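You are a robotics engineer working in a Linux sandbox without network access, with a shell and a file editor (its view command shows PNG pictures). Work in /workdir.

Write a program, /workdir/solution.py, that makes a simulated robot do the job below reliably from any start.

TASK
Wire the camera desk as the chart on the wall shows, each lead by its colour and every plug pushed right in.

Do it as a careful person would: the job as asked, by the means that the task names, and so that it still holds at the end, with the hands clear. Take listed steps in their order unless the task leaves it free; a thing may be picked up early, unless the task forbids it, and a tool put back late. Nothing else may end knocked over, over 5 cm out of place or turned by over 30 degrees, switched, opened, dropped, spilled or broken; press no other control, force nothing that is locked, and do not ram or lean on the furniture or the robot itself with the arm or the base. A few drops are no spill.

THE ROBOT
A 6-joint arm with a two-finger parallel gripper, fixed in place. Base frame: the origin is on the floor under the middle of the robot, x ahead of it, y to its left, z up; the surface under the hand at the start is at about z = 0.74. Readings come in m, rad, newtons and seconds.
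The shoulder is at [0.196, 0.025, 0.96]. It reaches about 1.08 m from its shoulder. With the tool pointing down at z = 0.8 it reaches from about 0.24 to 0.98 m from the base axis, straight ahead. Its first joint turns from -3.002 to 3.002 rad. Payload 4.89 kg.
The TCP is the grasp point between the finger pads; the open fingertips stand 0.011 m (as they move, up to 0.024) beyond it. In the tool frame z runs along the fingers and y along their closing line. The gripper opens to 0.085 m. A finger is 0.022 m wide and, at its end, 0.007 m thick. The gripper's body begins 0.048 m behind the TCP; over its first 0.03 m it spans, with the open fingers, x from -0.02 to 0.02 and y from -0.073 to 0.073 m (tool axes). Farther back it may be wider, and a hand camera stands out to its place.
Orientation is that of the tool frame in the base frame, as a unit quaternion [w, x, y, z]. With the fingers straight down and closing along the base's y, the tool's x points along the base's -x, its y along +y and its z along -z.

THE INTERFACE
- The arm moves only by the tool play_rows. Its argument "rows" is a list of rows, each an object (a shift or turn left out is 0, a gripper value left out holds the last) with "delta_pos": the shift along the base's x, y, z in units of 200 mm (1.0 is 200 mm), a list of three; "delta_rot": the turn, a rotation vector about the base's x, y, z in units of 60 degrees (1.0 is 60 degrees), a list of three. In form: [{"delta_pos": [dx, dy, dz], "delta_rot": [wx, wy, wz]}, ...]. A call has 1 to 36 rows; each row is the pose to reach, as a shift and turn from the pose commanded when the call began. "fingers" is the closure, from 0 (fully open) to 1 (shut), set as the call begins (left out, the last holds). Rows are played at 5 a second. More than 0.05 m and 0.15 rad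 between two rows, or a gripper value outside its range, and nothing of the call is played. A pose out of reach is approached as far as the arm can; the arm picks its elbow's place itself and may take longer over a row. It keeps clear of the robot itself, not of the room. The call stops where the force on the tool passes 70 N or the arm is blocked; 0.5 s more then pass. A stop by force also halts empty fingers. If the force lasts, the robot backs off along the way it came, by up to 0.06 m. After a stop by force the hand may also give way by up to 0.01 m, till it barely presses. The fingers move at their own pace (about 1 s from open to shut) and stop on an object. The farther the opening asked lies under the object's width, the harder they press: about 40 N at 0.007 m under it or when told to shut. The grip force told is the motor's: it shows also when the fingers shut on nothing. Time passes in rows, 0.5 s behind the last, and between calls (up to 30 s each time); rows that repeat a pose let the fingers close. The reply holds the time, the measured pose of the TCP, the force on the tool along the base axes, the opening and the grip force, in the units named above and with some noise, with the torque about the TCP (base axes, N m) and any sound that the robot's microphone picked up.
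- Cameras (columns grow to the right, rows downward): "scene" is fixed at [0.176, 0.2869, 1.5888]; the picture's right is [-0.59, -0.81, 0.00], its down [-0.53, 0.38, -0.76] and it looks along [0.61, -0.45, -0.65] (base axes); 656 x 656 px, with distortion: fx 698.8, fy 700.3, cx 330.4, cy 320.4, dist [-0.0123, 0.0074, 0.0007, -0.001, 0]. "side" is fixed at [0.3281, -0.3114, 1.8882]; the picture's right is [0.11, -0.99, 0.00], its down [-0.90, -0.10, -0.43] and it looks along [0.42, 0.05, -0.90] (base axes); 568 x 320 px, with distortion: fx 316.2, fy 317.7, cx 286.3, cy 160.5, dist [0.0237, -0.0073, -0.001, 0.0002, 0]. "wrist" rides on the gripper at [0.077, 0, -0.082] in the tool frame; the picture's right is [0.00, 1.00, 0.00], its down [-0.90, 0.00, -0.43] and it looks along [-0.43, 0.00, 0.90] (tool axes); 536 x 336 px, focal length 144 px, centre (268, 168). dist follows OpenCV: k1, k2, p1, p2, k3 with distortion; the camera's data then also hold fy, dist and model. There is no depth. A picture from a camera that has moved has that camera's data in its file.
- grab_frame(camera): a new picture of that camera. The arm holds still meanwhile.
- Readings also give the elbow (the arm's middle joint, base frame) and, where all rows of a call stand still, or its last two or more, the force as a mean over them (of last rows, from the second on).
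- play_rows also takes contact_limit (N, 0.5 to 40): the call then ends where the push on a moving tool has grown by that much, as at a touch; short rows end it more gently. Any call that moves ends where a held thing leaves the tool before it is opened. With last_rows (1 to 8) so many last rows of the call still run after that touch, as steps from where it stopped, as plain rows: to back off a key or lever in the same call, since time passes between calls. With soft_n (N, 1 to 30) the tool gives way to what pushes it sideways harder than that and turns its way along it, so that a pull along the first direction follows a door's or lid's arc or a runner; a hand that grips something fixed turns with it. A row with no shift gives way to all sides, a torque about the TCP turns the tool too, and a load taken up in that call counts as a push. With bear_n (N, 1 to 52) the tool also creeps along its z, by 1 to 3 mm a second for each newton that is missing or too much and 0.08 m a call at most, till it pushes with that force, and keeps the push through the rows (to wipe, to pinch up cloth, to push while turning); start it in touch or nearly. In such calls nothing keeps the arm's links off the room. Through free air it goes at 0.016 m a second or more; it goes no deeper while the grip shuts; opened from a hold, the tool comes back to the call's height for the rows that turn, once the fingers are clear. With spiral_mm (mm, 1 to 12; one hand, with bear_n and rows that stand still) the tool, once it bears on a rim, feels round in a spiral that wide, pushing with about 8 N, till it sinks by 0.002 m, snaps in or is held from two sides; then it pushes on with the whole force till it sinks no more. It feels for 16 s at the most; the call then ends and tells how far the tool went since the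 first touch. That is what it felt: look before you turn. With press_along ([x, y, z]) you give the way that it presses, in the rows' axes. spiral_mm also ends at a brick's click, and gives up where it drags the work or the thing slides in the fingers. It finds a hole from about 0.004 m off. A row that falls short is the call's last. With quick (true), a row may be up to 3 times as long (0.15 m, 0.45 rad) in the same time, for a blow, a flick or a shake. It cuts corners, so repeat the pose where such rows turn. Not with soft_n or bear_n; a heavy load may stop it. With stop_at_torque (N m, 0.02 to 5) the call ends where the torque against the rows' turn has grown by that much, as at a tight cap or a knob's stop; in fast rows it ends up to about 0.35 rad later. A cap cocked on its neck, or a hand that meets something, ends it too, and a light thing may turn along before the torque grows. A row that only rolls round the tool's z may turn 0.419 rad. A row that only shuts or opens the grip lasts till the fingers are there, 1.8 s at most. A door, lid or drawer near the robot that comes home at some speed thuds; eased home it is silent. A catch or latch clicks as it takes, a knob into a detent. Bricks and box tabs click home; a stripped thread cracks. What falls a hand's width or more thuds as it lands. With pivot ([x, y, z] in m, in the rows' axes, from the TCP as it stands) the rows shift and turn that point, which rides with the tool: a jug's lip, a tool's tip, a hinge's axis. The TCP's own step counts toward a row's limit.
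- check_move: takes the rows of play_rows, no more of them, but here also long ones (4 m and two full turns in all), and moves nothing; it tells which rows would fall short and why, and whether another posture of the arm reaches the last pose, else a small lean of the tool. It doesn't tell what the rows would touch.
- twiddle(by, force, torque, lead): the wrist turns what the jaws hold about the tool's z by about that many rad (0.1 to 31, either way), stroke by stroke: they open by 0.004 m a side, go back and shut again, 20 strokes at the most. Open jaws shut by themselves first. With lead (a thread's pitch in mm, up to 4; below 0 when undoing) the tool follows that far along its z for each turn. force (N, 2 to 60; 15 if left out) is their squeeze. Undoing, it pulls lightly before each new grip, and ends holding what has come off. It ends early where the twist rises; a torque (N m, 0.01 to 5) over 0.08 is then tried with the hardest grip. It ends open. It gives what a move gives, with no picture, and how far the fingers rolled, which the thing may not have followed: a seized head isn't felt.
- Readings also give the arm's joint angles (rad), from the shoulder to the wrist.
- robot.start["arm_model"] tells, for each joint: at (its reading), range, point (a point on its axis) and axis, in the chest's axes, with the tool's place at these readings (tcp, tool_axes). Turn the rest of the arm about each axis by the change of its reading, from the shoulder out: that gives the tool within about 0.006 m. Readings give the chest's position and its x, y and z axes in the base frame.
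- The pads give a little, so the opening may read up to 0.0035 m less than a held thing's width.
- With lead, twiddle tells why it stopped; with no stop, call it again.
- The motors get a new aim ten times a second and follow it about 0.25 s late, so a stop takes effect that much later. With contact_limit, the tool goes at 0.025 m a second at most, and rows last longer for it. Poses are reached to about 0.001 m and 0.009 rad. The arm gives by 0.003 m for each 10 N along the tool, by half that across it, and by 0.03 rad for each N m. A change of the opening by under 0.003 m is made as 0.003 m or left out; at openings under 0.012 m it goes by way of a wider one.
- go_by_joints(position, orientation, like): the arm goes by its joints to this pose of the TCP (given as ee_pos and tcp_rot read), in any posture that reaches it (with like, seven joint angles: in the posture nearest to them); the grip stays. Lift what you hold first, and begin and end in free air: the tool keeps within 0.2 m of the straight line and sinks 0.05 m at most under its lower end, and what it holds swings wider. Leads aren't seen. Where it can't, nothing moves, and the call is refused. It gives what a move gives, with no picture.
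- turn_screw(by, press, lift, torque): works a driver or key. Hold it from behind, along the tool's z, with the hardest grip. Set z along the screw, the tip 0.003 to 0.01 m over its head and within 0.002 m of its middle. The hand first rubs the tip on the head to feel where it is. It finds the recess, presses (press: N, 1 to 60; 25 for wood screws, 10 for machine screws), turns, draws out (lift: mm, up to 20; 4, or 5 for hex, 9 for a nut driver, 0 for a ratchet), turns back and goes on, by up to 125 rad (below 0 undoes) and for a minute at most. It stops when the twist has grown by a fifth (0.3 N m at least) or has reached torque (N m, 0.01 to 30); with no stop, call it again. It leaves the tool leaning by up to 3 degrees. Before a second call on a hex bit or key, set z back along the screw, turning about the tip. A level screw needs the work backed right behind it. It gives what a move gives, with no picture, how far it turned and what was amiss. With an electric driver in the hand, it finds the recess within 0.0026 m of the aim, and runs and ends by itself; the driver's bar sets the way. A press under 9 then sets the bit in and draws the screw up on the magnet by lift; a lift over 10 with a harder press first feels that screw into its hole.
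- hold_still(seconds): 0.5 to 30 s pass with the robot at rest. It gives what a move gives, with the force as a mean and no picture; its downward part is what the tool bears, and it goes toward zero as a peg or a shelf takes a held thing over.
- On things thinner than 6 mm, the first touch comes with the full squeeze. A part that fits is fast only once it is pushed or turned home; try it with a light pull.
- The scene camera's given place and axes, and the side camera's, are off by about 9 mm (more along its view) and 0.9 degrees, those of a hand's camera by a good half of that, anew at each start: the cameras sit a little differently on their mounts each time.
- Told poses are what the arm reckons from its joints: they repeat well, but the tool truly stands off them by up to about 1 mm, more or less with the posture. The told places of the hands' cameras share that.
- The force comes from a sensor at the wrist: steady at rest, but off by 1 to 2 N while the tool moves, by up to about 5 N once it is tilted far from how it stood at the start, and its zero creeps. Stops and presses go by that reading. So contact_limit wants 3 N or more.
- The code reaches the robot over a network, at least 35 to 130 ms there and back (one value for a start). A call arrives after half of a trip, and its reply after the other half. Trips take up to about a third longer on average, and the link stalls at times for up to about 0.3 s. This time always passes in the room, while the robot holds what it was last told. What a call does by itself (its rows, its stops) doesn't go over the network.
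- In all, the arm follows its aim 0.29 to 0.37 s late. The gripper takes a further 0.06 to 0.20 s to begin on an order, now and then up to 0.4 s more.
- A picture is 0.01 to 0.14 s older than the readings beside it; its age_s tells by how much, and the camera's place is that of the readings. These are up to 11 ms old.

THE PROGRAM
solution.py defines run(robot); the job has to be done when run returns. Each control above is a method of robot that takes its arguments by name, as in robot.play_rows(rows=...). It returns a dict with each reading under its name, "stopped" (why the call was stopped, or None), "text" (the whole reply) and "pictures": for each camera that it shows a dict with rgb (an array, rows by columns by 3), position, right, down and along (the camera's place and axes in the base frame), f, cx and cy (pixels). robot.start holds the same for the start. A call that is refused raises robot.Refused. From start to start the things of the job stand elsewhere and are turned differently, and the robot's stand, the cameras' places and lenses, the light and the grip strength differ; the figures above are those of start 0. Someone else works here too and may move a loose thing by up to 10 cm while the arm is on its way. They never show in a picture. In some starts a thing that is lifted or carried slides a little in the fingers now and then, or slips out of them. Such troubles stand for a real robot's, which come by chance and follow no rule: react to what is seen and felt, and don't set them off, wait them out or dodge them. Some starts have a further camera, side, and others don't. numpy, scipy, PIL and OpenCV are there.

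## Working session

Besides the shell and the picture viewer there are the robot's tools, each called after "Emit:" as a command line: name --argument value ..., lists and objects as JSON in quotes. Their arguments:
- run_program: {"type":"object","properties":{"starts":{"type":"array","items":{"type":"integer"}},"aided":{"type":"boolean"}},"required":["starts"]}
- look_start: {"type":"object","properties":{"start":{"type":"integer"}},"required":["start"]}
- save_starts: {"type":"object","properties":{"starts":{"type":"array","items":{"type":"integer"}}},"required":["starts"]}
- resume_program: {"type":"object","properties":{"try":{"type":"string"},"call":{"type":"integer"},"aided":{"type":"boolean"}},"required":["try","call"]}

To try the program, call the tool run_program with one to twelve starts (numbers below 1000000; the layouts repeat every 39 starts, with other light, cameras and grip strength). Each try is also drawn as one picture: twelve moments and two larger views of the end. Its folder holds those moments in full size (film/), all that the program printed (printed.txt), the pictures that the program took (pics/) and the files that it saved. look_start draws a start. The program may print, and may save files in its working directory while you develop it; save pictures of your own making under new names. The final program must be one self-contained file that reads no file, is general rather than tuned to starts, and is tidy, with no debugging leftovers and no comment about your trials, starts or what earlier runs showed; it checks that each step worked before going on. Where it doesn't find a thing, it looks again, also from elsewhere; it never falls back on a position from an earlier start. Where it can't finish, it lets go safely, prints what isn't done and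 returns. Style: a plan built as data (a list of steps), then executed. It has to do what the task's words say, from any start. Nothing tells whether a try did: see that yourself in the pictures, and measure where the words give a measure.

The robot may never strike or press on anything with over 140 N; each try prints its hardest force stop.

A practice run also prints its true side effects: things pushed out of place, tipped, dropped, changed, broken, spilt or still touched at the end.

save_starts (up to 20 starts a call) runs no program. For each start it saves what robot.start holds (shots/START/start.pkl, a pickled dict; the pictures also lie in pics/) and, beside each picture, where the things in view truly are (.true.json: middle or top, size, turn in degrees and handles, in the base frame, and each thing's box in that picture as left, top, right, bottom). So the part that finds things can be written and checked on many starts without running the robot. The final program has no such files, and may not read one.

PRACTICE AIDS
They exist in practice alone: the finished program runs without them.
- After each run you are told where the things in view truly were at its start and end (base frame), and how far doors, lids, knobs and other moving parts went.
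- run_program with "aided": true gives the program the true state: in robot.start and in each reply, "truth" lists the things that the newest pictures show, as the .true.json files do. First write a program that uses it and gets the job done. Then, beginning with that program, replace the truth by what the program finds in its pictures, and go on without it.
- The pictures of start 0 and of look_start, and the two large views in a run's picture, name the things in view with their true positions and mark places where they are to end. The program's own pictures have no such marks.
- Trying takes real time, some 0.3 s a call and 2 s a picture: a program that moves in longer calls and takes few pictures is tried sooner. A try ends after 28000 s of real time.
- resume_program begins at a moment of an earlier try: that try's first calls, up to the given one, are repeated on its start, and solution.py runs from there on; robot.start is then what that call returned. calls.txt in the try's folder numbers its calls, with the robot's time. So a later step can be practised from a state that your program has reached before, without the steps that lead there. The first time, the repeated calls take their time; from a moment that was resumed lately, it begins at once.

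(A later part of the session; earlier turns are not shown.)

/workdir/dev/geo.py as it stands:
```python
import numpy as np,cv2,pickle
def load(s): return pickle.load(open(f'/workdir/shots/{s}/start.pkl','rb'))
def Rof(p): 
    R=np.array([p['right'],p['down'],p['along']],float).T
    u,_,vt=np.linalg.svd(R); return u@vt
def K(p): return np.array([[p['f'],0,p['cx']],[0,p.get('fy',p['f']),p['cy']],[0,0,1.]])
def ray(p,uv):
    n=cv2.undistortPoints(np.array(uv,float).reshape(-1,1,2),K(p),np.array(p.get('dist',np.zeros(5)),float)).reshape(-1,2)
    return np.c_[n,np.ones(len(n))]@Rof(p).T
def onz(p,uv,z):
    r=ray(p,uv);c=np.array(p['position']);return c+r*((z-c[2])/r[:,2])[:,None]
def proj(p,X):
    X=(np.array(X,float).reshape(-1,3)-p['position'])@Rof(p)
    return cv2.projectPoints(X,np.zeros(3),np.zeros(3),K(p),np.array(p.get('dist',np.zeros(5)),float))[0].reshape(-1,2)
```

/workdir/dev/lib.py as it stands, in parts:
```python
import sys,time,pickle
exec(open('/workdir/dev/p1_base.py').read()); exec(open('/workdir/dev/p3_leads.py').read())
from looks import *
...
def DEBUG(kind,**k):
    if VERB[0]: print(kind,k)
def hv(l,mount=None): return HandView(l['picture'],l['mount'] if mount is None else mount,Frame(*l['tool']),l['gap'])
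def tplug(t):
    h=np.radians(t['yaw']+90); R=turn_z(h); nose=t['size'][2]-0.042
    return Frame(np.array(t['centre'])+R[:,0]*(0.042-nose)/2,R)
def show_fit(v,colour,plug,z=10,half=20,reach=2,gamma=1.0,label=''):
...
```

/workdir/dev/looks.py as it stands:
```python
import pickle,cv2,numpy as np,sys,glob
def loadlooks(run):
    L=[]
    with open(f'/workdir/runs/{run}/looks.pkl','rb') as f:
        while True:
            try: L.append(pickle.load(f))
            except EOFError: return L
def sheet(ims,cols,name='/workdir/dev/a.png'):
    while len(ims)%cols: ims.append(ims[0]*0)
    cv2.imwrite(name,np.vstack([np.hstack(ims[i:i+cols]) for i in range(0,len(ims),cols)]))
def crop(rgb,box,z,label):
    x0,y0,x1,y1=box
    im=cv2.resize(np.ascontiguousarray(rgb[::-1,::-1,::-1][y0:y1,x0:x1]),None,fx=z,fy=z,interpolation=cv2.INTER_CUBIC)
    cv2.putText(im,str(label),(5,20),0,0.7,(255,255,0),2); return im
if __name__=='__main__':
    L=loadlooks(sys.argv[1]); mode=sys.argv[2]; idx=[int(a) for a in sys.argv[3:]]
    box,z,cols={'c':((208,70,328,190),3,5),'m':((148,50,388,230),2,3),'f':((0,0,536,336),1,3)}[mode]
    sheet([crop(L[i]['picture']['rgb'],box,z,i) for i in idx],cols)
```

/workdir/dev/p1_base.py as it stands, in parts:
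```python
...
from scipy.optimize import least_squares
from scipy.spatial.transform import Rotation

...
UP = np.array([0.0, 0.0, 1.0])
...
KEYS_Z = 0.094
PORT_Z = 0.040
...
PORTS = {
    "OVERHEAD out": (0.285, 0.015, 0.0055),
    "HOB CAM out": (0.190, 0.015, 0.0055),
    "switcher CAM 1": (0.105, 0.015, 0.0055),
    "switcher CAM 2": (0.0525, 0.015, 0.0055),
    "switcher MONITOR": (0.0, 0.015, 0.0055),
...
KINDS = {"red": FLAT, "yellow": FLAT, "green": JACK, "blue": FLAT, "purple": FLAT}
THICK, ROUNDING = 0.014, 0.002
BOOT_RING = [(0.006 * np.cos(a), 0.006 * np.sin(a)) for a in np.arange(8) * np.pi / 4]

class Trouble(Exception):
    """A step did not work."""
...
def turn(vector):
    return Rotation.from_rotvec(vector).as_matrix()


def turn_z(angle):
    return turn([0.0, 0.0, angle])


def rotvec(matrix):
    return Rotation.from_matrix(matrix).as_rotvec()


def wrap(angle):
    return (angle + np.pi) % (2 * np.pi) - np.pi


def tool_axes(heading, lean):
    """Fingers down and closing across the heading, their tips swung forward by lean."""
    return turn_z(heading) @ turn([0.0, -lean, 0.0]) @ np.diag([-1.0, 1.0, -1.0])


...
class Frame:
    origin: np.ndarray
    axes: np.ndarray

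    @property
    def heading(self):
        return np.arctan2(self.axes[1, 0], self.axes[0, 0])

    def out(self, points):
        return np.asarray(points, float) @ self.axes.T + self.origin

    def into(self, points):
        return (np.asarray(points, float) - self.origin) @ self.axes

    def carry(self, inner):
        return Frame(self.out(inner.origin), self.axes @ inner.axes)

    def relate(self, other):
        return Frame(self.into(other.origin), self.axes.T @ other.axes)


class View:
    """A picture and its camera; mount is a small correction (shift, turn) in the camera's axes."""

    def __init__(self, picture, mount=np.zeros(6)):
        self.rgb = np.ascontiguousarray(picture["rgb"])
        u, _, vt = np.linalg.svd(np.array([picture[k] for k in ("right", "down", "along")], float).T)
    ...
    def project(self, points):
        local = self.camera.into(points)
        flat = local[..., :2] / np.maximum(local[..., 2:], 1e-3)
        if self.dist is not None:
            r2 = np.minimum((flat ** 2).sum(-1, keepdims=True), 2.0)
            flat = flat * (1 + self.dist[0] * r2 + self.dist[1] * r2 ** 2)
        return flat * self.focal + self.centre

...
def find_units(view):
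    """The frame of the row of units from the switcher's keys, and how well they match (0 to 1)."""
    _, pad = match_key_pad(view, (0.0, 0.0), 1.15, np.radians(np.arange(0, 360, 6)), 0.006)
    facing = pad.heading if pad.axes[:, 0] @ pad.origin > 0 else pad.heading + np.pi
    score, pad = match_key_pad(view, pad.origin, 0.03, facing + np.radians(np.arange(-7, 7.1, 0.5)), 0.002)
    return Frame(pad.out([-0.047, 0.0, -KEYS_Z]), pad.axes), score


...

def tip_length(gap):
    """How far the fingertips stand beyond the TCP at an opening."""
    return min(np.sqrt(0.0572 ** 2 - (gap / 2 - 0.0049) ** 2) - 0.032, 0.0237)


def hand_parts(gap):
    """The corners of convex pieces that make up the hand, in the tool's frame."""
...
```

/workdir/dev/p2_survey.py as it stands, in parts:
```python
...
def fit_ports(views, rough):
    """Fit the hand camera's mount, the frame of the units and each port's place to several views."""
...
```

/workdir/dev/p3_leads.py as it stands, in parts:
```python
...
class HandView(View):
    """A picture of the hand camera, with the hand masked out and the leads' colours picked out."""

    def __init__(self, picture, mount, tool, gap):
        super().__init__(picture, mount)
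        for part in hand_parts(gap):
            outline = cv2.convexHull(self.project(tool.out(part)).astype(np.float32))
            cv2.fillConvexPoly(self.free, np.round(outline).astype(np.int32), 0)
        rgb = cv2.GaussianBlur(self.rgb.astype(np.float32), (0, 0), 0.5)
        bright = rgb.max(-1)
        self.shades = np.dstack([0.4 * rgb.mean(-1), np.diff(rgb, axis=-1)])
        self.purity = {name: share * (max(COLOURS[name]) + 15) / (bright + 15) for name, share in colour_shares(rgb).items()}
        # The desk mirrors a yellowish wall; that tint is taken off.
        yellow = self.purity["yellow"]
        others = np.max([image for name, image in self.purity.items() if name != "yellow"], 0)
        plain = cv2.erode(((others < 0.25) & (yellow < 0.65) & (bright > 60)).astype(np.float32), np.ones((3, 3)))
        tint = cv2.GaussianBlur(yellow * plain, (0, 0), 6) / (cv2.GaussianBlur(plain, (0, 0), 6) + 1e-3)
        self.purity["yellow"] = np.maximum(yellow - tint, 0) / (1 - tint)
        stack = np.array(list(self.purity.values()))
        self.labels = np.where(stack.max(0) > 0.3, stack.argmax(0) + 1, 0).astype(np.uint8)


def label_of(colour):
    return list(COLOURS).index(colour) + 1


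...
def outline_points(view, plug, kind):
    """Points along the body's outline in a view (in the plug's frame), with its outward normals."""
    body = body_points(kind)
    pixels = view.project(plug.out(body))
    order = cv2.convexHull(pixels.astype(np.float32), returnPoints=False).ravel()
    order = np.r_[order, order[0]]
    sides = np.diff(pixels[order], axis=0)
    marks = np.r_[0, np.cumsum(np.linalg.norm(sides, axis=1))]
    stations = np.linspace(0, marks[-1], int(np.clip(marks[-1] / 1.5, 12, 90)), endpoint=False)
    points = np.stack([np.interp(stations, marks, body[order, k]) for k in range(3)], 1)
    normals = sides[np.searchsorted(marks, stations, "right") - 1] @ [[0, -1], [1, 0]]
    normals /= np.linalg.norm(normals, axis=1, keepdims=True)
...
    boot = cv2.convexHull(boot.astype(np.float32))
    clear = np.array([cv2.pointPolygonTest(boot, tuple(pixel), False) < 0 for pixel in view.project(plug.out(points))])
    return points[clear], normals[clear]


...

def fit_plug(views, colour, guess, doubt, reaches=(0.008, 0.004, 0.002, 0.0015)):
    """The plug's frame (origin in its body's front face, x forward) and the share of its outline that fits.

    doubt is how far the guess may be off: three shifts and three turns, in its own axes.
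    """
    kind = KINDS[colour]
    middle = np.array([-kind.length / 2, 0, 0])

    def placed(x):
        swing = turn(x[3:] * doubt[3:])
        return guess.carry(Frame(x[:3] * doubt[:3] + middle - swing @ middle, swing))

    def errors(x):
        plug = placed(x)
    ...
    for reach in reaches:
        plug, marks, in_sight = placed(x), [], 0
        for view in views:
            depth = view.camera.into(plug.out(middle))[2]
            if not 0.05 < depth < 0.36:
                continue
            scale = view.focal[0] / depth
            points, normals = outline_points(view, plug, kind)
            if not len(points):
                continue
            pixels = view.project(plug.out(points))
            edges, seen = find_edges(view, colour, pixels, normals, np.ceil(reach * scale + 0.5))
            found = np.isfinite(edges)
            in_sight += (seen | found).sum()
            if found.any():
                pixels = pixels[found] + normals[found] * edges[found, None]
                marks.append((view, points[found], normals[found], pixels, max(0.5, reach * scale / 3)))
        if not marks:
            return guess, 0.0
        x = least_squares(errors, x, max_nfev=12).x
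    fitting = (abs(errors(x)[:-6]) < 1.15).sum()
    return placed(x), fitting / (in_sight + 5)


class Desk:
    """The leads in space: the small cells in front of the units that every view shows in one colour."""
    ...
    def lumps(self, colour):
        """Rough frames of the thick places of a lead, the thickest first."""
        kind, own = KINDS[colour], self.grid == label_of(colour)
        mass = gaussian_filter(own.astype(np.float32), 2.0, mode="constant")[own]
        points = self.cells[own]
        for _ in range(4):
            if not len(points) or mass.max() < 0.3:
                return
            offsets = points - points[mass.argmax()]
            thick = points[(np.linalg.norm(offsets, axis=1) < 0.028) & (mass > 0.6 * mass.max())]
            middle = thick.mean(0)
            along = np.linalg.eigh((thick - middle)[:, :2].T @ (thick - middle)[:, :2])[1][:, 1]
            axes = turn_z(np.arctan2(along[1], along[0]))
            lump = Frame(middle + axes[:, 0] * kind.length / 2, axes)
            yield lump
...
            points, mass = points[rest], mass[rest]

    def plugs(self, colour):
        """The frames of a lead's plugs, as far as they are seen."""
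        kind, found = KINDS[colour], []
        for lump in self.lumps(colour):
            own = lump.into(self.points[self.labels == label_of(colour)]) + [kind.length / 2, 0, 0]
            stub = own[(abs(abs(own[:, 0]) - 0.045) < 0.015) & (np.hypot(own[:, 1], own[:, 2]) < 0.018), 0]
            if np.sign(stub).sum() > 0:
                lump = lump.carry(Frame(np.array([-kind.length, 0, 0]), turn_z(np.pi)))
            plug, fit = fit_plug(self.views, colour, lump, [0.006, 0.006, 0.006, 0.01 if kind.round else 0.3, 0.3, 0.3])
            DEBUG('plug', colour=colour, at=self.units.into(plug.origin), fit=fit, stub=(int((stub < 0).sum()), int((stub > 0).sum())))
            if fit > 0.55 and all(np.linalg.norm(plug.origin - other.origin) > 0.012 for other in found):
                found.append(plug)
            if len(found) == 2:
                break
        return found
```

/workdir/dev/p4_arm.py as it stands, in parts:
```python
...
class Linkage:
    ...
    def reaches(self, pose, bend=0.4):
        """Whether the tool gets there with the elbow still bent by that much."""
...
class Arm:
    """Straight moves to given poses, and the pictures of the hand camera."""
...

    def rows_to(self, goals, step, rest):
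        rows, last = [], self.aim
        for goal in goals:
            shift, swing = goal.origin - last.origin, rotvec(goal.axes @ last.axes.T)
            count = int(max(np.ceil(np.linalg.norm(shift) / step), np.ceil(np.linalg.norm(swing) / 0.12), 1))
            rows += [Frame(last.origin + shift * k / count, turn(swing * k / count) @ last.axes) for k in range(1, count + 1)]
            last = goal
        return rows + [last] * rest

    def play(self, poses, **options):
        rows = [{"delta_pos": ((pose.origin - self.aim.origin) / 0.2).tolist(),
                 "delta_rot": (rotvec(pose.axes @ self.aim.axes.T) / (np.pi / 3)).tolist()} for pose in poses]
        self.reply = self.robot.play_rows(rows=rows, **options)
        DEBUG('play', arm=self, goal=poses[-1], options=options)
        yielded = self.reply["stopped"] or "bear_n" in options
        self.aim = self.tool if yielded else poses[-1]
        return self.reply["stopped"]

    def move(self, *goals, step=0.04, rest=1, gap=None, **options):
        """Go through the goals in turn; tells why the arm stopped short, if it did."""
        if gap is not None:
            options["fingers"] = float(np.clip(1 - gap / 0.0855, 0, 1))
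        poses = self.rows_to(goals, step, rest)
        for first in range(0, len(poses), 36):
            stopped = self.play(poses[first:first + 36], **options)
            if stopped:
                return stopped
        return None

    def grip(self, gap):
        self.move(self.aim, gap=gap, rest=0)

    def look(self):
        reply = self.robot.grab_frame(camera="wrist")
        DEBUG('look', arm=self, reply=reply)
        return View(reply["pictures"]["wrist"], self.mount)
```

```bash
cd /workdir/dev; head -3 ../runs/006_start0/debug.txt | cut -c1-200; grep -m1 mount ../runs/006_start0/debug.txt; cat > t12.py <<'E'
exec(open('lib.py').read())
L=loadlooks('005_start0'); ims=[]
for k in range(10):
  for j in (3,4,5):
    i=13+9*k+j; l=L[i]; T=Frame(*l['tool']); v=hv(l); v.free[:]=1
    ts=[t for t in l['truth'] if 'plug' in t['name']]
    t=min(ts,key=lambda t:np.linalg.norm(np.array(t['centre'])-T.out([0,0,0.02]))); c=t['name'].split()[0]
    p=tplug(t); g=T.relate(p); 
    lean=np.arctan2(-T.axes[2,0],-T.axes[2,2])
    g.origin[1]=0; g=T.carry(g); g.axes=turn_z(np.arctan2(-T.axes[1,0],-T.axes[0,0]))
    q,f=fit_plug([v],c,g,[0.004,0.0007,0.004,0.01,0.15,0.01],(0.005,0.003,0.0015,0.0015)); r=p.relate(q)
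    print(i,c,f'lean {np.degrees(lean):.0f} gap {l["gap"]} fit {f:.2f}',(r.origin*1000).round(1),np.degrees(rotvec(r.axes)).round(1),'tilt',t['tilt'],'z',t['centre'][2])
    if j==5 or k in (0,5): ims.append(show_fit(v,c,q,z=6,half=26,gamma=0.7,label=i))
sheet(ims,5)
E
python3 t12.py
```

```text
  t4.4 at [ 0.5886 -0.2646  1.0098] err [-0.4  0.2 -0.2] [-3.  3.  1.] F [-0.5, -0.4, 0.6] T [0.02, -0.05, 0.02] gap 0.0852 0.1  
  look 0
[ 0.85300179 -0.26841015  0.74      ] 0.008726646259971648 0.87641466
mount [ 1.21 -0.52 13.27 -1.08 -6.79  2.58] units [ 0.8418 -0.2701  0.74  ] -0.02 [2 5 6 5 5 5 7 6 5 2]
16 red lean 20 gap 0.0208 fit 0.81 [-4.4  0.1  1.7] [-0.   3.9 -0.3] tilt 90 z 0.747
17 red lean 20 gap 0.0208 fit 0.77 [-5.   0.1  2.8] [ 0.   4.1 -0.6] tilt 90 z 0.806
18 red lean 20 gap 0.0208 fit 0.72 [-5.9 -0.1  3. ] [-0.1  2.7 -0.2] tilt 90 z 0.779
25 red lean 20 gap 0.0212 fit 0.74 [-5.7  0.9  2.2] [-0.   4.7  0.3] tilt 90 z 0.747
26 red lean 20 gap 0.0212 fit 0.66 [-5.6  0.1  2.9] [-0.1  3.9  0.3] tilt 90 z 0.807
27 red lean 20 gap 0.0212 fit 0.62 [-4.7  0.4  3.2] [0.1 1.9 0.2] tilt 90 z 0.779
34 blue lean 20 gap 0.0212 fit 0.84 [ 0.8  0.3 -0.5] [ 0.   0.1 -0.6] tilt 90 z 0.747
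35 blue lean 20 gap 0.0212 fit 0.82 [-0.2  0.2 -0.3] [ 0.   1.3 -0.7] tilt 90 z 0.805
36 blue lean 20 gap 0.0212 fit 0.84 [-0.4 -0.1  0.7] [ 0.1  0.1 -0.7] tilt 90 z 0.777
43 blue lean 20 gap 0.0208 fit 0.85 [-1.7  0.4 -0.3] [0.1 3.1 0.6] tilt 90 z 0.747
44 blue lean 20 gap 0.0208 fit 0.81 [-1.6  0.2  0.2] [0.1 3.3 0.3] tilt 90 z 0.807
45 blue lean 20 gap 0.0208 fit 0.71 [-2.7  0.2  1.3] [ 0.2  1.4 -0.1] tilt 90 z 0.78
52 green lean 20 gap 0.014 fit 0.87 [-2.5  0.4  1.8] [-0.  -3.9 -0.2] tilt 90 z 0.747
53 green lean 20 gap 0.014 fit 0.89 [-2.8  0.5  2.2] [-0.  -3.8 -0.3] tilt 90 z 0.807
54 green lean 20 gap 0.014 fit 0.72 [-2.9 -0.1  2.4] [ 0.  -3.2  0.1] tilt 90 z 0.78
61 green lean 30 gap 0.014 fit 0.72 [-0.7  0.3  0.2] [ 0.   1.2 -0. ] tilt 90 z 0.747
62 green lean 30 gap 0.014 fit 0.73 [-1.4  0.5  0.7] [0.  0.3 0.2] tilt 90 z 0.807
63 green lean 30 gap 0.014 fit 0.65 [-0.3  0.3  0.4] [-0.   1.5  0.1] tilt 90 z 0.78
70 yellow lean 20 gap 0.0208 fit 0.76 [-5.   0.2  2.1] [0.1 4.8 0.7] tilt 90 z 0.747
71 yellow lean 20 gap 0.0208 fit 0.78 [-4.7  0.3  2.1] [0.  3.4 0.2] tilt 90 z 0.807
72 yellow lean 20 gap 0.0208 fit 0.74 [-4.3  0.3  2.5] [-0.   3.7  0.1] tilt 90 z 0.779
79 yellow lean 20 gap 0.0216 fit 0.65 [-8.5  1.3  5.2] [-0.5 -1.6 -0.9] tilt 99 z 0.751
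80 yellow lean 20 gap 0.0216 fit 0.58 [-17.6   1.2   9.1] [-0.4  5.4 -1. ] tilt 98 z 0.806
81 yellow lean 19 gap 0.0212 fit 0.51 [-13.8   1.   10.4] [ -0.2 -10.4   2.3] tilt 116 z 0.781
88 purple lean 25 gap 0.0212 fit 0.85 [ 0.8 -0.4  0.2] [ 0.1 -1.3 -1.1] tilt 90 z 0.747
89 purple lean 25 gap 0.0212 fit 0.71 [-1.3  0.4  0.3] [ 0.1 -0.5 -0.4] tilt 90 z 0.807
90 purple lean 25 gap 0.0212 fit 0.76 [-1.3 -0.7  0.8] [-0.  -1.8 -1. ] tilt 90 z 0.781
97 purple lean 40 gap 0.0208 fit 0.87 [-0.1 -0.3 -0.1] [ 0.1  0.6 -0.6] tilt 90 z 0.747
98 purple lean 40 gap 0.0208 fit 0.87 [ 0.1  0.2 -1.1] [-0.1  1.7  0.2] tilt 90 z 0.806
99 purple lean 40 gap 0.0208 fit 0.61 [-1.3  0.3  1.6] [ 0.1  1.  -0.2] tilt 90 z 0.778
```

View /workdir/dev/a.png

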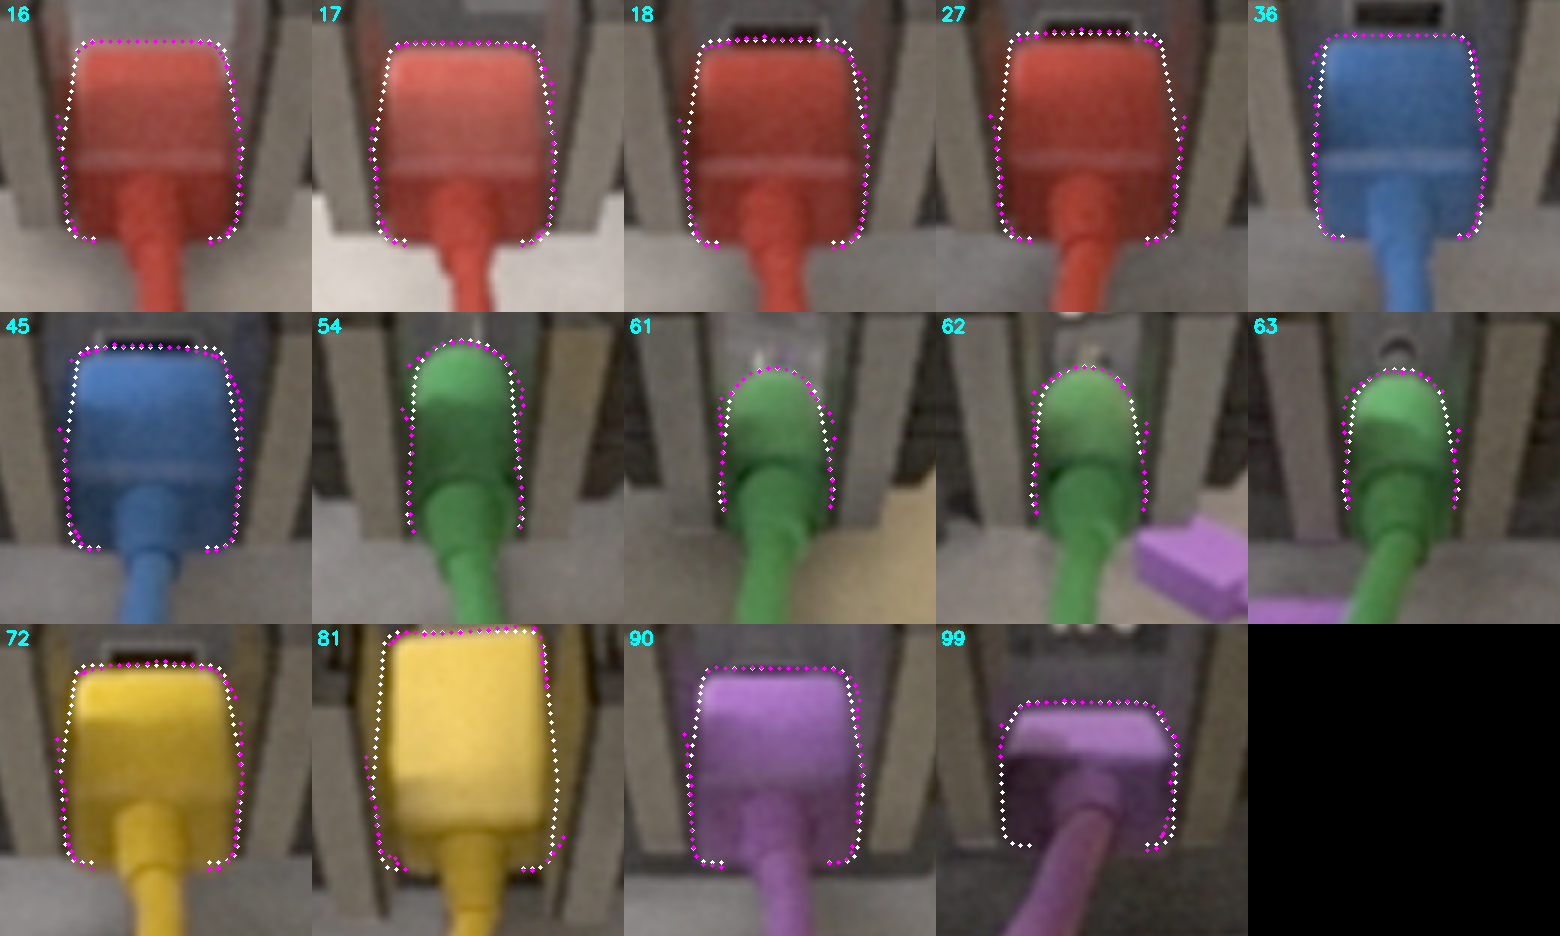

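```bash
cd /workdir/dev; python3 - <<'E'
from geo import *
s=load(0); m=s['arm_model']
for k,v in m.items(): print(k,np.round(v,3).tolist() if not isinstance(v,str) else v)
print([k for k in s]); print(s.get("joints allow a turn about the tool's z of"))
E
grep -n "snap" ../runs/006_start0/debug.txt | cut -c1-330 | head -4; grep -n -B6 -m1 "snap" ../runs/006_start0/debug.txt | cut -c1-260
```

```text
at [-1.389, -0.018, 0.0, 1.828, 1.811, 1.571, -1.388]
range [[-2.967, 2.967], [-1.658, 1.955], [0.0, 0.0], [0.035, 2.862], [-1.152, 4.765], [-2.967, 2.967], [-3.054, 3.054]]
point [[0.06, 0.0, 0.0], [0.196, 0.025, 0.0], [0.196, 0.025, 0.0], [0.066, 0.009, 0.425], [0.134, -0.366, 0.332], [0.259, -0.343, 0.332], [0.277, -0.441, 0.232]]
axis [[0.0, 0.0, 1.0], [0.984, 0.181, 0.0], [0.0, 0.0, 0.0], [0.984, 0.181, 0.0], [-0.984, -0.181, 0.0], [-0.181, 0.984, -0.0], [-0.0, -0.001, -1.0]]
146:  t133.4 at [0.8126 0.0145 0.8015] err [-2.3 -0.5  0.5] [ 2.  4. -1.] F [-9.3, 0.1, 3.1] T [0.05, 0.12, 0.03] gap 0.0208 40.4  ['heard: snap']
290:  t266.6 at [ 0.8119 -0.3232  0.8006] err [-1.9 -0.6  0.2] [-3.  3.  5.] F [-9.0, -1.6, 0.1] T [0.04, 0.2, -0.04] gap 0.014 40.1  ['heard: snap']
424:  t379.1 at [ 0.8057 -0.651   0.8005] err [-3.6 -0.9  0.3] [3. 3. 3.] F [-11.9, 2.6, 2.8] T [0.13, 0.08, 0.17] gap 0.0208 39.9  ['heard: snap']
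140-  t130.0 at [0.8084 0.0148 0.8017] err [-3.5 -0.2  0.7] [ 2.  6. -1.] F [-12.0, 0.0, 3.5] T [0.06, 0.15, 0.03] gap 0.0208 40.0  
141-STEP 8 [ 4.5 -0.2  0.7] [-12.0, 0.0, 3.5] [0.06, 0.15, 0.03] False
142-  t131.1 at [0.8092 0.0148 0.8018] err [-3.7 -0.2  0.8] [ 0.  8. -1.] F [-14.8, -0.2, 4.2] T [0.03, 0.21, 0.02] gap 0.0208 39.8  
143-STEP 9 [ 5.3 -0.2  0.8] [-14.8, -0.2, 4.2] [0.03, 0.21, 0.02] False
144-  t132.2 at [0.8115 0.0148 0.8014] err [-2.4 -0.2  0.4] [ 0.  4. -1.] F [-9.1, -0.2, 2.8] T [-0.01, 0.07, -0.01] gap 0.0208 39.7  
145-STEP 10 [ 7.6 -0.2  0.4] [-9.1, -0.2, 2.8] [-0.01, 0.07, -0.01] False
146:  t133.4 at [0.8126 0.0145 0.8015] err [-2.3 -0.5  0.5] [ 2.  4. -1.] F [-9.3, 0.1, 3.1] T [0.05, 0.12, 0.03] gap 0.0208 40.4  ['heard: snap']Traceback (most recent call last):
  File "<stdin>", line 3, in <module>
    return _wrapfunc(a, 'round', decimals=decimals, out=out)
    return _wrapit(obj, method, *args, **kwds)
    result = getattr(arr, method)(*args, **kwds)
numpy._core._exceptions._UFuncOutputCastingError: Cannot cast ufunc 'multiply' output from dtype('float64') to dtype('bool') with casting rule 'same_kind'
```

```bash
cd /workdir/dev; python3 - <<'E'
s=open('p1_base.py').read()
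s=s.replace("BOOT_RING = [(0.006 * np.cos(a), 0.006 * np.sin(a)) for a in np.arange(8) * np.pi / 4]","BOOT, BOOT_RADIUS, CABLE, CABLE_RADIUS = 0.012, 0.005, 0.33, 0.0025")
s=s.replace("from scipy.spatial.transform import Rotation","from scipy.spatial import cKDTree\nfrom scipy.spatial.transform import Rotation")
s=s.replace('''    def relate(self, other):
        return Frame(self.into(other.origin), self.axes.T @ other.axes)
''','''    def relate(self, other):
        return Frame(self.into(other.origin), self.axes.T @ other.axes)

    def inverse(self):
        return Frame(self.into(np.zeros(3)), self.axes.T)

    def shifted(self, shift):
        return Frame(self.origin + shift, self.axes)
''')
s=s.replace('''    def out(self, points):''','''    @property
    def pitch(self):
        return np.arcsin(self.axes[2, 0])

    def out(self, points):''')
open('p1_base.py','w').write(s)

s=open('p3_leads.py').read()
s=s.replace('''    boot = view.project(plug.out([[-kind.length - back, y, z] for back in (0, 0.02) for y, z in BOOT_RING]))
''','''    ring = BOOT_RADIUS * np.array([[0, np.cos(a), np.sin(a)] for a in np.arange(12) * np.pi / 6])
    boot = view.project(plug.out(np.r_[ring, 0.8 * ring - [BOOT, 0, 0]] - [kind.length, 0, 0]))
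''')
s=s.replace("def fit_plug(views, colour, guess, doubt, reaches=(0.008, 0.004, 0.002, 0.0015)):","def fit_plug(views, colour, guess, doubt, reaches=(0.008, 0.004, 0.002, 0.0015), ends_only=False):")
s=s.replace('''    doubt is how far the guess may be off: three shifts and three turns, in its own axes.
''','''    doubt is how far the guess may be off: three shifts and three turns, in its own axes.
    ends_only leaves out the sides, whose colour the finger pads mirror.
''')
s=s.replace('''            if not len(points):
                continue
''','''            if ends_only:
                points, normals = (values[abs(normals[:, 1]) > 0.55] for values in (points, normals))
            if not len(points):
                continue
''')
s=s.replace("return placed(x), fitting / (in_sight + 5)","return placed(x), fitting / (in_sight + 2)")
s=s.replace('''    def __init__(self, picture, mount, tool, gap):
        super().__init__(picture, mount)
        for part in hand_parts(gap):
''','''    def __init__(self, picture, mount, tool, hand):
        super().__init__(picture, mount)
        for part in hand:
''')
s=s.replace("rest = (abs(lump.into(points) + [kind.length / 2, 0, 0]) > [0.03, 0.015, 0.03]).any(1)","rest = (abs(lump.into(points) + [kind.length / 2, 0, 0]) > [0.028, 0.015, 0.03]).any(1)")
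s=s.replace("abs(abs(own[:, 0]) - 0.045) < 0.015","abs(abs(own[:, 0]) - 0.04) < 0.015")
s=s.replace("if fit > 0.55 and","if fit > 0.6 and")
s+='''
    def trace(self, colour, plug):
        """Points 0.008 apart along a lead, from a plug's front some way down its cable."""
        own = self.points[self.labels == label_of(colour)]
        path = [plug.out([-0.008 * k, 0, 0]) for k in range(6)]
        way, blind = -plug.axes[:, 0], 0
        while len(path) < 24 and blind < 3:
            offsets = own - path[-1]
            reach = np.linalg.norm(offsets, axis=1)
            ahead = (abs(reach - 0.010) < 0.004) & (offsets @ way > 0.75 * reach)
            blind = 0 if ahead.any() else blind + 1
            if ahead.any():
                way = offsets[ahead].mean(0)
                way /= np.linalg.norm(way)
            path.append(path[-1] + 0.008 * way)
        return np.array(path[:len(path) - blind])

    def obstacles(self, colour, path):
        """All points but those of the stretch of lead along the path."""
        offsets = (self.points[:, None] - path) * [1, 1, 0.6]
        girth = np.where(np.arange(len(path)) < 6, KINDS[colour].width / 2 + 0.007, 0.009)
        own = (self.labels == label_of(colour)) & (np.linalg.norm(offsets, axis=2) < girth).any(1)
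        return self.points[~own]
'''
open('p3_leads.py','w').write(s)

s=open('lib.py').read()
s=s.replace("Frame(*l['tool']),l['gap'])","Frame(*l['tool']),hand_parts(l['gap']))")
open('lib.py','w').write(s)

s=open('p4_arm.py').read()
a=s.index("    def play(self"); 
s=s[:a]+'''    def play(self, poses, **options):
        rows = [{"delta_pos": ((pose.origin - self.aim.origin) / 0.2).tolist(),
                 "delta_rot": (rotvec(pose.axes @ self.aim.axes.T) / (np.pi / 3)).tolist()} for pose in poses]
        self.reply = self.robot.play_rows(rows=rows, **options)
        DEBUG('play', arm=self, goal=poses[-1], options=options)
        self.aim = self.tool if self.reply["stopped"] else poses[-1]
        return self.reply["stopped"]

    def move(self, *goals, step=0.04, rest=1, gap=None, **options):
        """Go through the goals in turn; tells why the arm stopped short, if it did."""
        if gap is not None:
            options["fingers"] = float(np.clip(1 - gap / 0.0855, 0, 1))
        poses = self.rows_to(goals, step, rest)
        for first in range(0, len(poses), 36):
            stopped = self.play(poses[first:first + 36], **options)
            if stopped:
                return stopped
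        return None

    def feel(self, *goals, limit=8, step=0.005):
        """Move slowly and stop at a touch."""
        return self.move(*goals, step=step, contact_limit=limit)

    def travel(self, *goals, gap=None):
        """Move through free air."""
        self.aim = self.tool
        if self.move(*goals, gap=gap):
            raise Trouble("the arm was stopped on its way")

    def settle(self, goal):
        """Take out the small error that a move leaves."""
        self.aim = self.tool
        self.move(goal)

    def grip(self, gap):
        self.move(self.aim, gap=gap, rest=0)

    def look(self, mask_hand=True):
        reply = self.robot.grab_frame(camera="wrist")
        DEBUG('look', arm=self, reply=reply)
        return HandView(reply["pictures"]["wrist"], self.mount, self.tool, hand_parts(self.gap) if mask_hand else [])
'''
s=s.replace('''    def rows_to(self''','''    @property
    def heard_snap(self):
        return "snap" in self.reply["text"]

    def rows_to(self''')
open('p4_arm.py','w').write(s)
E
cat > p5_plan.py <<'E'


# ---------------------------------------------------------------- choosing a grip

@dataclass
class Grip:
    """Where the tool goes to take hold, and how far the fingers are open on the way."""
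    tool: Frame
    opening: float


def grip_pose(spot, lean, height):
    """The tool with its fingertips across the spot's x axis, their lowest corner that far under the spot."""
    axes = tool_axes(0.0, lean)
    tips = np.array([0.0, 0.0, FINGER / 2 * np.sin(lean) - height])
    return spot.carry(Frame(tips - axes[:, 2] * TIP, axes))


def backed_off(tool, level):
    """The tool drawn back along its fingers till the TCP is at that level."""
    return tool.shifted(tool.axes[:, 2] * min(level - tool.origin[2], 0.1) / tool.axes[2, 2])


def hand_cloud(gap):
    """Points all over the hand and its camera, in the tool's frame."""
    pieces = hand_parts(gap) + [CAMERA_BOX]
    return np.concatenate([(share * piece[:, None] + (1 - share) * piece).reshape(-1, 3)
                           for piece in pieces for share in (0.25, 0.5)])


def hits_units(units, grip):
    points = units.into(grip.tool.out(hand_cloud(grip.opening)))
    return ((points[:, 0] > -0.003) & (points[:, 2] < KEYS_Z + 0.008)).any()


def in_the_way(units, obstacles, grip):
    """How many points lie under or between the fingers, or are of a seated plug that the hand would meet."""
    x, y, z = grip.tool.into(obstacles).T
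    beyond = abs(y) - grip.opening / 2
    under = (abs(x) < FINGER / 2 + 0.001) & (beyond < 0.0075) & (z < TIP + 0.002)
    girth = np.interp(TIP - z, [0, 0.018, 0.036, 0.05], [0.008, 0.014, 0.016, 0.036])
    places = units.into(obstacles)
    seated = (places[:, 0] > -0.045) & (places[:, 2] > 0.028)
    return (under | (seated & (abs(x) < 0.016) & (beyond < girth) & (z < TIP))).sum()


def covering(obstacles, plug, kind, lean):
    """How many points lie over a plug, in the way of its lift."""
    x, y, z = plug.into(obstacles).T
    x = x + z * np.tan(lean)
    return ((z > 0.002) & (abs(y) < kind.width / 2) & (x > -kind.length) & (x < kind.nose + 0.002)).sum()


def plan_grasp(desk, arm, colour, plug, seat):
    """The best clear grip on a plug that also brings it to its seat, or None."""
    kind, units = KINDS[colour], desk.units
    if abs(wrap(plug.heading - units.heading)) > MOST_TURN or abs(plug.pitch) > 0.3 or abs(plug.axes[2, 1]) > 0.6:
        return None
    obstacles = desk.obstacles(colour, desk.trace(colour, plug))
    obstacles = obstacles[np.linalg.norm(obstacles - plug.origin, axis=1) < 0.12]
    options = []
    for lean in np.radians([15, 20, 25, 30, 35, 40, 45]):
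        for back in (0.018, 0.015, 0.022):
            spot = Frame(plug.out([-back, 0, 0]), turn_z(plug.heading))
            tool = grip_pose(spot, lean, min(THICK / 2, spot.origin[2] - units.origin[2] - 0.0015))
            if back == 0.018 and not (arm.reaches(tool) and arm.reaches(seat.carry(plug.relate(tool)))):
                break
            for room in (0.013, 0.007):
                grip = Grip(tool, kind.width + room)
                count = in_the_way(units, obstacles, grip) + covering(obstacles, plug, kind, lean)
                if count <= 4 and not hits_units(units, grip):
                    options.append((count + 10 * lean + 200 * (abs(back - 0.018) - room), grip))
    return min(options, key=lambda option: option[0])[1] if options else None


def trailed(path, shift):
    """Where the points of a path end up when its last one is dragged by the shift."""
    path = path.copy()
    for _ in range(10):
        path[-1] += shift / 10
        for k in range(len(path) - 2, -1, -1):
            link = path[k] - path[k + 1]
            path[k] = path[k + 1] + 0.008 * link / np.linalg.norm(link)
    return path


def tug_grips(desk, arm, colour, path, obstacles):
    """The clear grips on a plug's body or its cable, each with its index on the path."""
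    units = desk.units
    for k in [2] + list(range(7, len(path) - 1, 2)):
        along = path[k - 1] - path[k + 1]
        heading = units.heading + wrap(2 * (np.arctan2(along[1], along[0]) - units.heading)) / 2
        width = KINDS[colour].width if k == 2 else 2 * CABLE_RADIUS
        height = min(THICK / 2, path[k, 2] - units.origin[2] - (0.0015 if k == 2 else -0.002))
        for lean in np.radians([0, 10, 20, 30]):
            grip = Grip(grip_pose(Frame(path[k], turn_z(heading)), lean, height), width + 0.011)
            if in_the_way(units, obstacles, grip) <= 2 and not hits_units(units, grip) and arm.reaches(grip.tool):
                yield k, grip
                break


def plan_tug(desk, arm, colour, plug, anchor, tried):
    """A grip on a plug or its cable, and where to drag it so that the plug comes to lie free; or None.

    anchor is where the lead's other end is plugged in, if it is; tried holds spots to keep away from.
    """
    units, path = desk.units, desk.trace(colour, plug)
    obstacles = desk.obstacles(colour, path)
    raised = obstacles[:, 2] > units.origin[2] + 0.012
    anything, hovering = cKDTree(obstacles[:, :2]), cKDTree(obstacles[raised, :2])
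    turned = wrap(plug.heading - units.heading)
    options = []
    for k, grip in tug_grips(desk, arm, colour, path, obstacles):
        backward = np.arctan2(*(path[k + 1] - path[k - 1])[1::-1])
        swing = -np.sign(turned) * np.clip(abs(turned) - 0.7, 0, 1.5) if k == 2 else 0.0
        for veer in np.radians(np.arange(-180, 180, 20) if k == 2 else np.arange(-60, 61, 20)):
            for distance in (0.03, 0.05, 0.075, 0.1, 0.13):
                shift = turn_z(backward + veer)[:, 0] * distance
                end = path[k] + shift
                body = end + (path[:5] - path[k]) @ turn_z(swing).T if k == 2 else trailed(path[:k + 1], shift)[:5]
                x, y, _ = units.into(np.r_[body, [end]]).T
                if x.min() < -0.36 or x.max() > -0.03 - KINDS[colour].nose or y.min() < -0.5 or y.max() > 0.42:
                    continue
                if anchor is not None and np.linalg.norm(end - anchor) > CABLE - 0.008 * k:
                    continue
                room = min(anything.query(body[:, :2])[0].min(), 0.032)
                track = path[k, :2] + np.linspace(0.15, 1, 8)[:, None] * shift[:2]
                brushing = np.maximum(0.022 - hovering.query(track)[0], 0).max()
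                skew = abs(wrap(np.arctan2(*(body[0] - body[4])[1::-1]) - units.heading))
                cost = 1000 * (2 * brushing - room) + 40 * distance + 8 * max(skew - 0.7, 0) + 0.25 * k + 1.5 * abs(veer)
                cost += sum(8 for spot in tried if np.linalg.norm(spot - path[k]) < 0.012)
                options.append((cost, grip, Frame(end + turn_z(swing) @ (grip.tool.origin - path[k]), turn_z(swing) @ grip.tool.axes), path[k], k))
    options.sort(key=lambda option: option[0])
    return next((option[1:] for option in options[:40] if arm.reaches(option[2])), None)
E
python3 - <<'E'
s=open('/workdir/dev/p1_base.py').read()
s=s.replace('''def tip_length(gap):''','''FINGER, TIP, OPEN = 0.022, 0.0237, 0.085
CAMERA_BOX = np.array([[x, y, z] for x in (0.05, 0.1) for y in (-0.045, 0.045) for z in (-0.13, -0.072)])
MOST_TURN = np.radians(120)


def tip_length(gap):''').replace("- 0.032, 0.0237)","- 0.032, TIP)")
open('/workdir/dev/p1_base.py','w').write(s)
E
cat > p6_job.py <<'E'


# ---------------------------------------------------------------- the job

# Poses of the tool for finding the ports: x, y, z in the units' frame, heading and lean in degrees.
SURVEY = [(-0.07, 0.20, 0.14, 30, 30), (-0.09, 0.26, 0.20, 0, 12), (-0.05, 0.26, 0.11, 0, 35),
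          (-0.08, 0.12, 0.13, -35, 35), (-0.05, 0.10, 0.11, 0, 35), (-0.07, -0.02, 0.10, 0, 48),
          (-0.05, -0.10, 0.11, 0, 35), (-0.08, -0.10, 0.13, 30, 35), (-0.09, -0.12, 0.20, 0, 12),
          (-0.06, -0.23, 0.11, 0, 38), (-0.07, -0.35, 0.11, 0, 42), (-0.08, -0.25, 0.13, -35, 35)]
# Poses of the tool for looking over the leads, in a zigzag along the units; a second row lies farther back.
ZIGZAG = [(-0.08, 0.15, 12), (-0.19, 0.17, 16), (-0.05, 0.16, 4), (-0.14, 0.14, 20)]
STATIONS = [(x - back, y, z, 0, lean) for back in (0.0, 0.15)
            for y, (x, z, lean) in zip(np.arange(-0.52, 0.45, 0.08), ZIGZAG * 4)]
HOVER_Z, CARRY_Z = 0.095, 0.07
AIM_HIGH = 0.0008
# Where to try next, sideways and upward, when a plug's nose meets the rim.
SEARCH = np.array([(0, 2), (0, -2), (1.5, 0), (-1.5, 0), (0, 4), (0, -4), (1.5, 2), (-1.5, 2), (1.5, -2), (-1.5, -2)]) / 1000


class Job:
    """What the robot knows of the desk, and the things it does there."""

    def __init__(self, robot):
        self.robot = robot
        self.arm = Arm(robot)
        self.units = None
        self.ports = {}
        self.filled = set()
        self.last_seen = {}
        self.views = {}

    # ------------------------------------------------------------ looking

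    def pose(self, x, y, z, heading, lean):
        """A pose of the tool given in the units' frame, drawn in toward the robot if it is out of reach."""
        pose = self.units.carry(Frame(np.array([x, y, z]), tool_axes(np.radians(heading), np.radians(lean))))
        for _ in range(30):
            if self.arm.reaches(pose, 0.3):
                break
            pose.origin[:2] *= 0.985
        return pose

    def look_from(self, station):
        self.arm.travel(self.pose(*station), gap=OPEN)
        return self.arm.look()

    def find_ports(self):
        self.units, score = max((find_units(View(p)) for c, p in self.robot.start["pictures"].items() if c != "wrist"), key=lambda a: a[1])
        self.units, score = find_units(self.look_from((-0.25, 0, 0.27, 0, 20)))
        views = [self.look_from(station) for station in SURVEY]
        self.arm.mount, self.units, self.ports = fit_ports(views, self.units)
        DEBUG('rack', job=self)

    def scan(self, low_y, high_y, far_back):
        """The desk between two values of y; views are kept until the hand touches something."""
        stations = [s for s in STATIONS[:None if far_back else len(STATIONS) // 2] if low_y - 0.2 < s[1] < high_y + 0.2]
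        missing = [station for station in stations if station not in self.views]
        missing.sort(key=lambda station: station[1])
        if missing and self.units.into(self.arm.tool.origin)[1] > (missing[0][1] + missing[-1][1]) / 2:
            missing.reverse()
        for station in missing:
            self.views[station] = self.look_from(station)
        desk = Desk([self.views[station] for station in stations], self.units, max(low_y - 0.22, -0.57), high_y + 0.22)
        DEBUG('desk', desk=desk)
        return desk

    def seat(self, port):
        """The frame of a plug that is right in."""
        return Frame(self.ports[port], self.units.axes)

    def loose_plugs(self, desk, colour, ports):
        """The plugs of a lead that are not at its ports, from left to right."""
        loose = [plug for plug in desk.plugs(colour)
                 if all(np.linalg.norm(plug.origin - self.ports[port]) > 0.012 for port in ports)]
        return sorted(loose, key=lambda plug: -self.units.into(plug.origin)[1])

    def find_plugs(self, colour, ports):
        """A close scan of the desk round a lead's loose plugs, and those plugs."""
        wanted = len(set(ports) - self.filled)
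        expected = self.last_seen.get(colour, np.mean([PORTS[port][0] for port in ports]))
        for low_y, high_y, far_back in ((expected, expected, False), (expected - 0.1, expected + 0.1, True), (-0.4, 0.3, True)):
            plugs = self.loose_plugs(self.scan(low_y, high_y, far_back), colour, ports)
            if len(plugs) >= wanted:
                break
        if not plugs:
            raise Trouble(f"no loose {colour} plug was found")
        x, y, _ = self.units.into([plug.origin for plug in plugs]).T
        self.last_seen[colour] = y.mean()
        desk = self.scan(y.min() + 0.02, y.max() - 0.02, x.min() < -0.17)
        return desk, self.loose_plugs(desk, colour, ports)

    # ------------------------------------------------------------ handling

    def level(self, height):
        return self.units.origin[2] + height

    def laid_flat(self, plug):
        """A plug's frame without the small errors of sight, if it lies flat on the desk."""
        if abs(plug.pitch) < 0.04 and plug.origin[2] < self.level(THICK / 2 + 0.002):
            return Frame(np.r_[plug.origin[:2], self.level(THICK / 2)], turn_z(plug.heading))
        return plug

    def hover(self, grip, colour, plug):
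        """Go over a grip and make sure that the plug still lies where it was seen."""
        self.arm.travel(backed_off(grip.tool, self.level(HOVER_Z)), gap=grip.opening)
        self.views = {}
        seen, fit = fit_plug([self.arm.look()], colour, plug, [0.003, 0.003, 0.0005, 0.02, 0.02, 0.05], (0.005, 0.002))
        DEBUG('hover', shift=plug.into(seen.origin), fit=fit)
        if fit < 0.45 or np.linalg.norm(seen.origin - plug.origin) > 0.004:
            raise Trouble(f"the {colour} plug has moved")

    def let_go(self, opening):
        """Open the fingers a little and draw them out the way they came."""
        self.arm.grip(opening)
        if self.arm.feel(backed_off(self.arm.tool, self.level(HOVER_Z))):
            self.arm.grip(opening + 0.012)
            self.arm.feel(backed_off(self.arm.tool, self.level(HOVER_Z)), limit=12)

    def take(self, grip, width):
        """Go down to a grip and shut the fingers on a thing of that width."""
        self.arm.aim = self.arm.tool
        self.arm.feel(grip.tool, limit=6, step=0.004)
        short = self.arm.tool.origin[2] - grip.tool.origin[2]
        if short < 0.0025:
            self.arm.grip(max(width - 0.012, 0))
            if abs(self.arm.gap - width) < 0.0022:
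                return
        gap = self.arm.gap
        self.let_go(grip.opening)
        raise Trouble("something lay under the fingers" if short >= 0.0025 else f"the fingers shut to {gap:.4f} m")

    def seen_in_hand(self, colour, held, doubt):
        """The held plug's frame in the tool's, by the hand camera."""
        view = self.arm.look(mask_hand=False)
        tool = self.arm.tool
        seen, fit = fit_plug([view], colour, tool.carry(held), [doubt, 1e-4, doubt, 1e-3, 25 * doubt, 1e-3],
                             (0.004, 0.002, 0.0015), ends_only=True)
        DEBUG('in hand', colour=colour, arm=self.arm, held=held, seen=tool.relate(seen), fit=fit)
        return tool.relate(seen), fit

    def carry(self, width, *goals):
        self.arm.aim = self.arm.tool
        stopped = self.arm.feel(*goals)
        if self.arm.gap < width - 0.003:
            raise Trouble("the plug slipped out")
        if stopped:
            raise Trouble("the lead caught on something")

    def push_in(self, home, kind):
        """Push the held plug into its port; home is the tool's pose with the plug right in."""
        arm, (way, left, up) = self.arm, self.units.axes.T
        rim = -kind.nose

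        def press(aim, depth, limit):
            arm.feel(aim.shifted(way * depth), limit=limit, step=0.0025)
            return way @ (arm.tool.origin - home.origin), arm.heard_snap

        depth, snapped = press(home, 0.009, 22)
        aim, rim = home, min(depth, rim + 0.003)
        for sideways, upward in SEARCH:
            if snapped or depth > rim + 0.001:
                break
            aim = home.shifted(left * sideways + up * upward)
            arm.move(arm.aim.shifted(way * (rim - 0.004 - way @ (arm.aim.origin - home.origin))), aim.shifted(way * (rim - 0.004)))
            depth, snapped = press(aim, rim + 0.007, 11)
        for limit in (22, 14, 10):
            if snapped or depth <= rim + 0.001:
                break
            depth, snapped = press(aim, 0.013, limit)
        DEBUG('pushed', depth=depth, snapped=snapped, offset=self.units.axes.T @ (arm.tool.origin - home.origin))
        arm.move(arm.aim.shifted(way * (way @ (arm.tool.origin - arm.aim.origin) + (0.0005 if snapped else 0))))
        return snapped

    def plug_in(self, colour, plug, grip, port):
        """Take a plug and push it into a port; failing that, lay it down again."""
        arm, kind, way = self.arm, KINDS[colour], self.units.axes[:, 0]
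        self.hover(grip, colour, plug)
        self.take(grip, kind.width)
        taken = arm.tool
        # The pads centre the plug and square it up.
        held = taken.relate(plug)
        slope = np.arctan2(held.axes[2, 0], held.axes[0, 0])
        held = Frame(held.origin * [1, 0, 1], turn([0, -slope, 0]) @ np.diag([1.0, 1.0, 1.0]) @ turn([0, 0, 0]))
        held = Frame(held.origin, turn([0, -slope, 0]))
        lifted = backed_off(taken, taken.origin[2] + CARRY_Z - THICK / 2)
        way_back = [lifted, taken]
        try:
            first, fit = self.seen_in_hand(colour, held, 0.002)
            home = self.seat(port).shifted(UP * AIM_HIGH).carry(held.inverse())
            before = home.shifted(-way * (kind.nose + 0.007))
            above = before.shifted(UP * (CARRY_Z - PORT_Z) - way * 0.012)
            self.carry(kind.width, lifted, above, before)
            way_back = [before, above] + way_back
            later, fit = self.seen_in_hand(colour, first, 0.004)
            arm.settle(before)
            if not self.push_in(home, kind):
                raise Trouble(f"the {colour} plug did not go into {port}")
        except Trouble:
            if arm.gap > kind.width - 0.003:
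                arm.feel(*way_back, limit=12)
            raise
        finally:
            self.let_go(kind.width + 0.008)
        self.filled.add(port)

    def tug(self, colour, plug, anchor, tried):
        """Drag a plug that cannot be taken to a place where it lies free."""
        x, y, _ = self.units.into(plug.origin)
        tug = plan_tug(self.scan(y, y, True), self.arm, colour, plug, anchor, tried)
        if tug is None:
            raise Trouble(f"the {colour} plug cannot be got at")
        grip, end, spot, index = tug
        DEBUG('tug', spot=self.units.into(spot), index=index, shift=self.units.axes.T @ (end.origin - grip.tool.origin))
        tried.append(spot)
        self.hover(grip, colour, plug)
        self.take(grip, grip.opening - 0.011)
        down = self.arm.tool.origin[2] - grip.tool.origin[2]
        self.arm.aim = self.arm.tool
        self.arm.feel(grip.tool.shifted(UP * 0.009), end.shifted(UP * 0.009), end.shifted(UP * (down + 0.002)), limit=6)
        self.let_go(grip.opening)

    # ------------------------------------------------------------ the steps

    def connect(self, colour, ports):
        """Plug both ends of a lead in, the left end into the left port."""
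        ports = sorted(ports, key=lambda port: -PORTS[port][0])
        tried = []
        for _ in range(12):
            if self.filled >= set(ports):
                return
            try:
                desk, plugs = self.find_plugs(colour, ports)
                if len(plugs) == 2:
                    self.filled -= set(ports)
                empty = [port for port in ports if port not in self.filled]
                for plug, port in zip(map(self.laid_flat, plugs), empty):
                    grip = plan_grasp(desk, self.arm, colour, plug, self.seat(port))
                    DEBUG('grasp', colour=colour, port=port, plug=plug, grip=grip, job=self)
                    if grip:
                        self.plug_in(colour, plug, grip, port)
                        break
                else:
                    if plugs:
                        anchor = next((self.ports[port] for port in ports if port in self.filled), None)
                        self.tug(colour, plugs[0], anchor, tried)
            except Trouble as trouble:
                print(f"{colour} lead: {trouble}; trying again")
                DEBUG('TROUBLE', what=str(trouble))
                self.views = {}
        raise Trouble(f"the {colour} lead is not plugged in")


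WIRING = [("red", "OVERHEAD out", "switcher CAM 1"), ("blue", "HOB CAM out", "switcher CAM 2"), ("yellow", "MONITOR in", "switcher MONITOR"),
          ("green", "COOK MIC out", "switcher MIC"), ("purple", "RECORDER in", "switcher RECORD")]


def run(robot):
    job = Job(robot)
    job.find_ports()
    for colour, *ports in WIRING:
        try:
            job.connect(colour, ports)
        except Trouble as trouble:
            print(trouble)
    job.look_from((-0.25, 0, 0.27, 0, 20))
    DEBUG('end', job=job)
E
```

```text
(no output)
```

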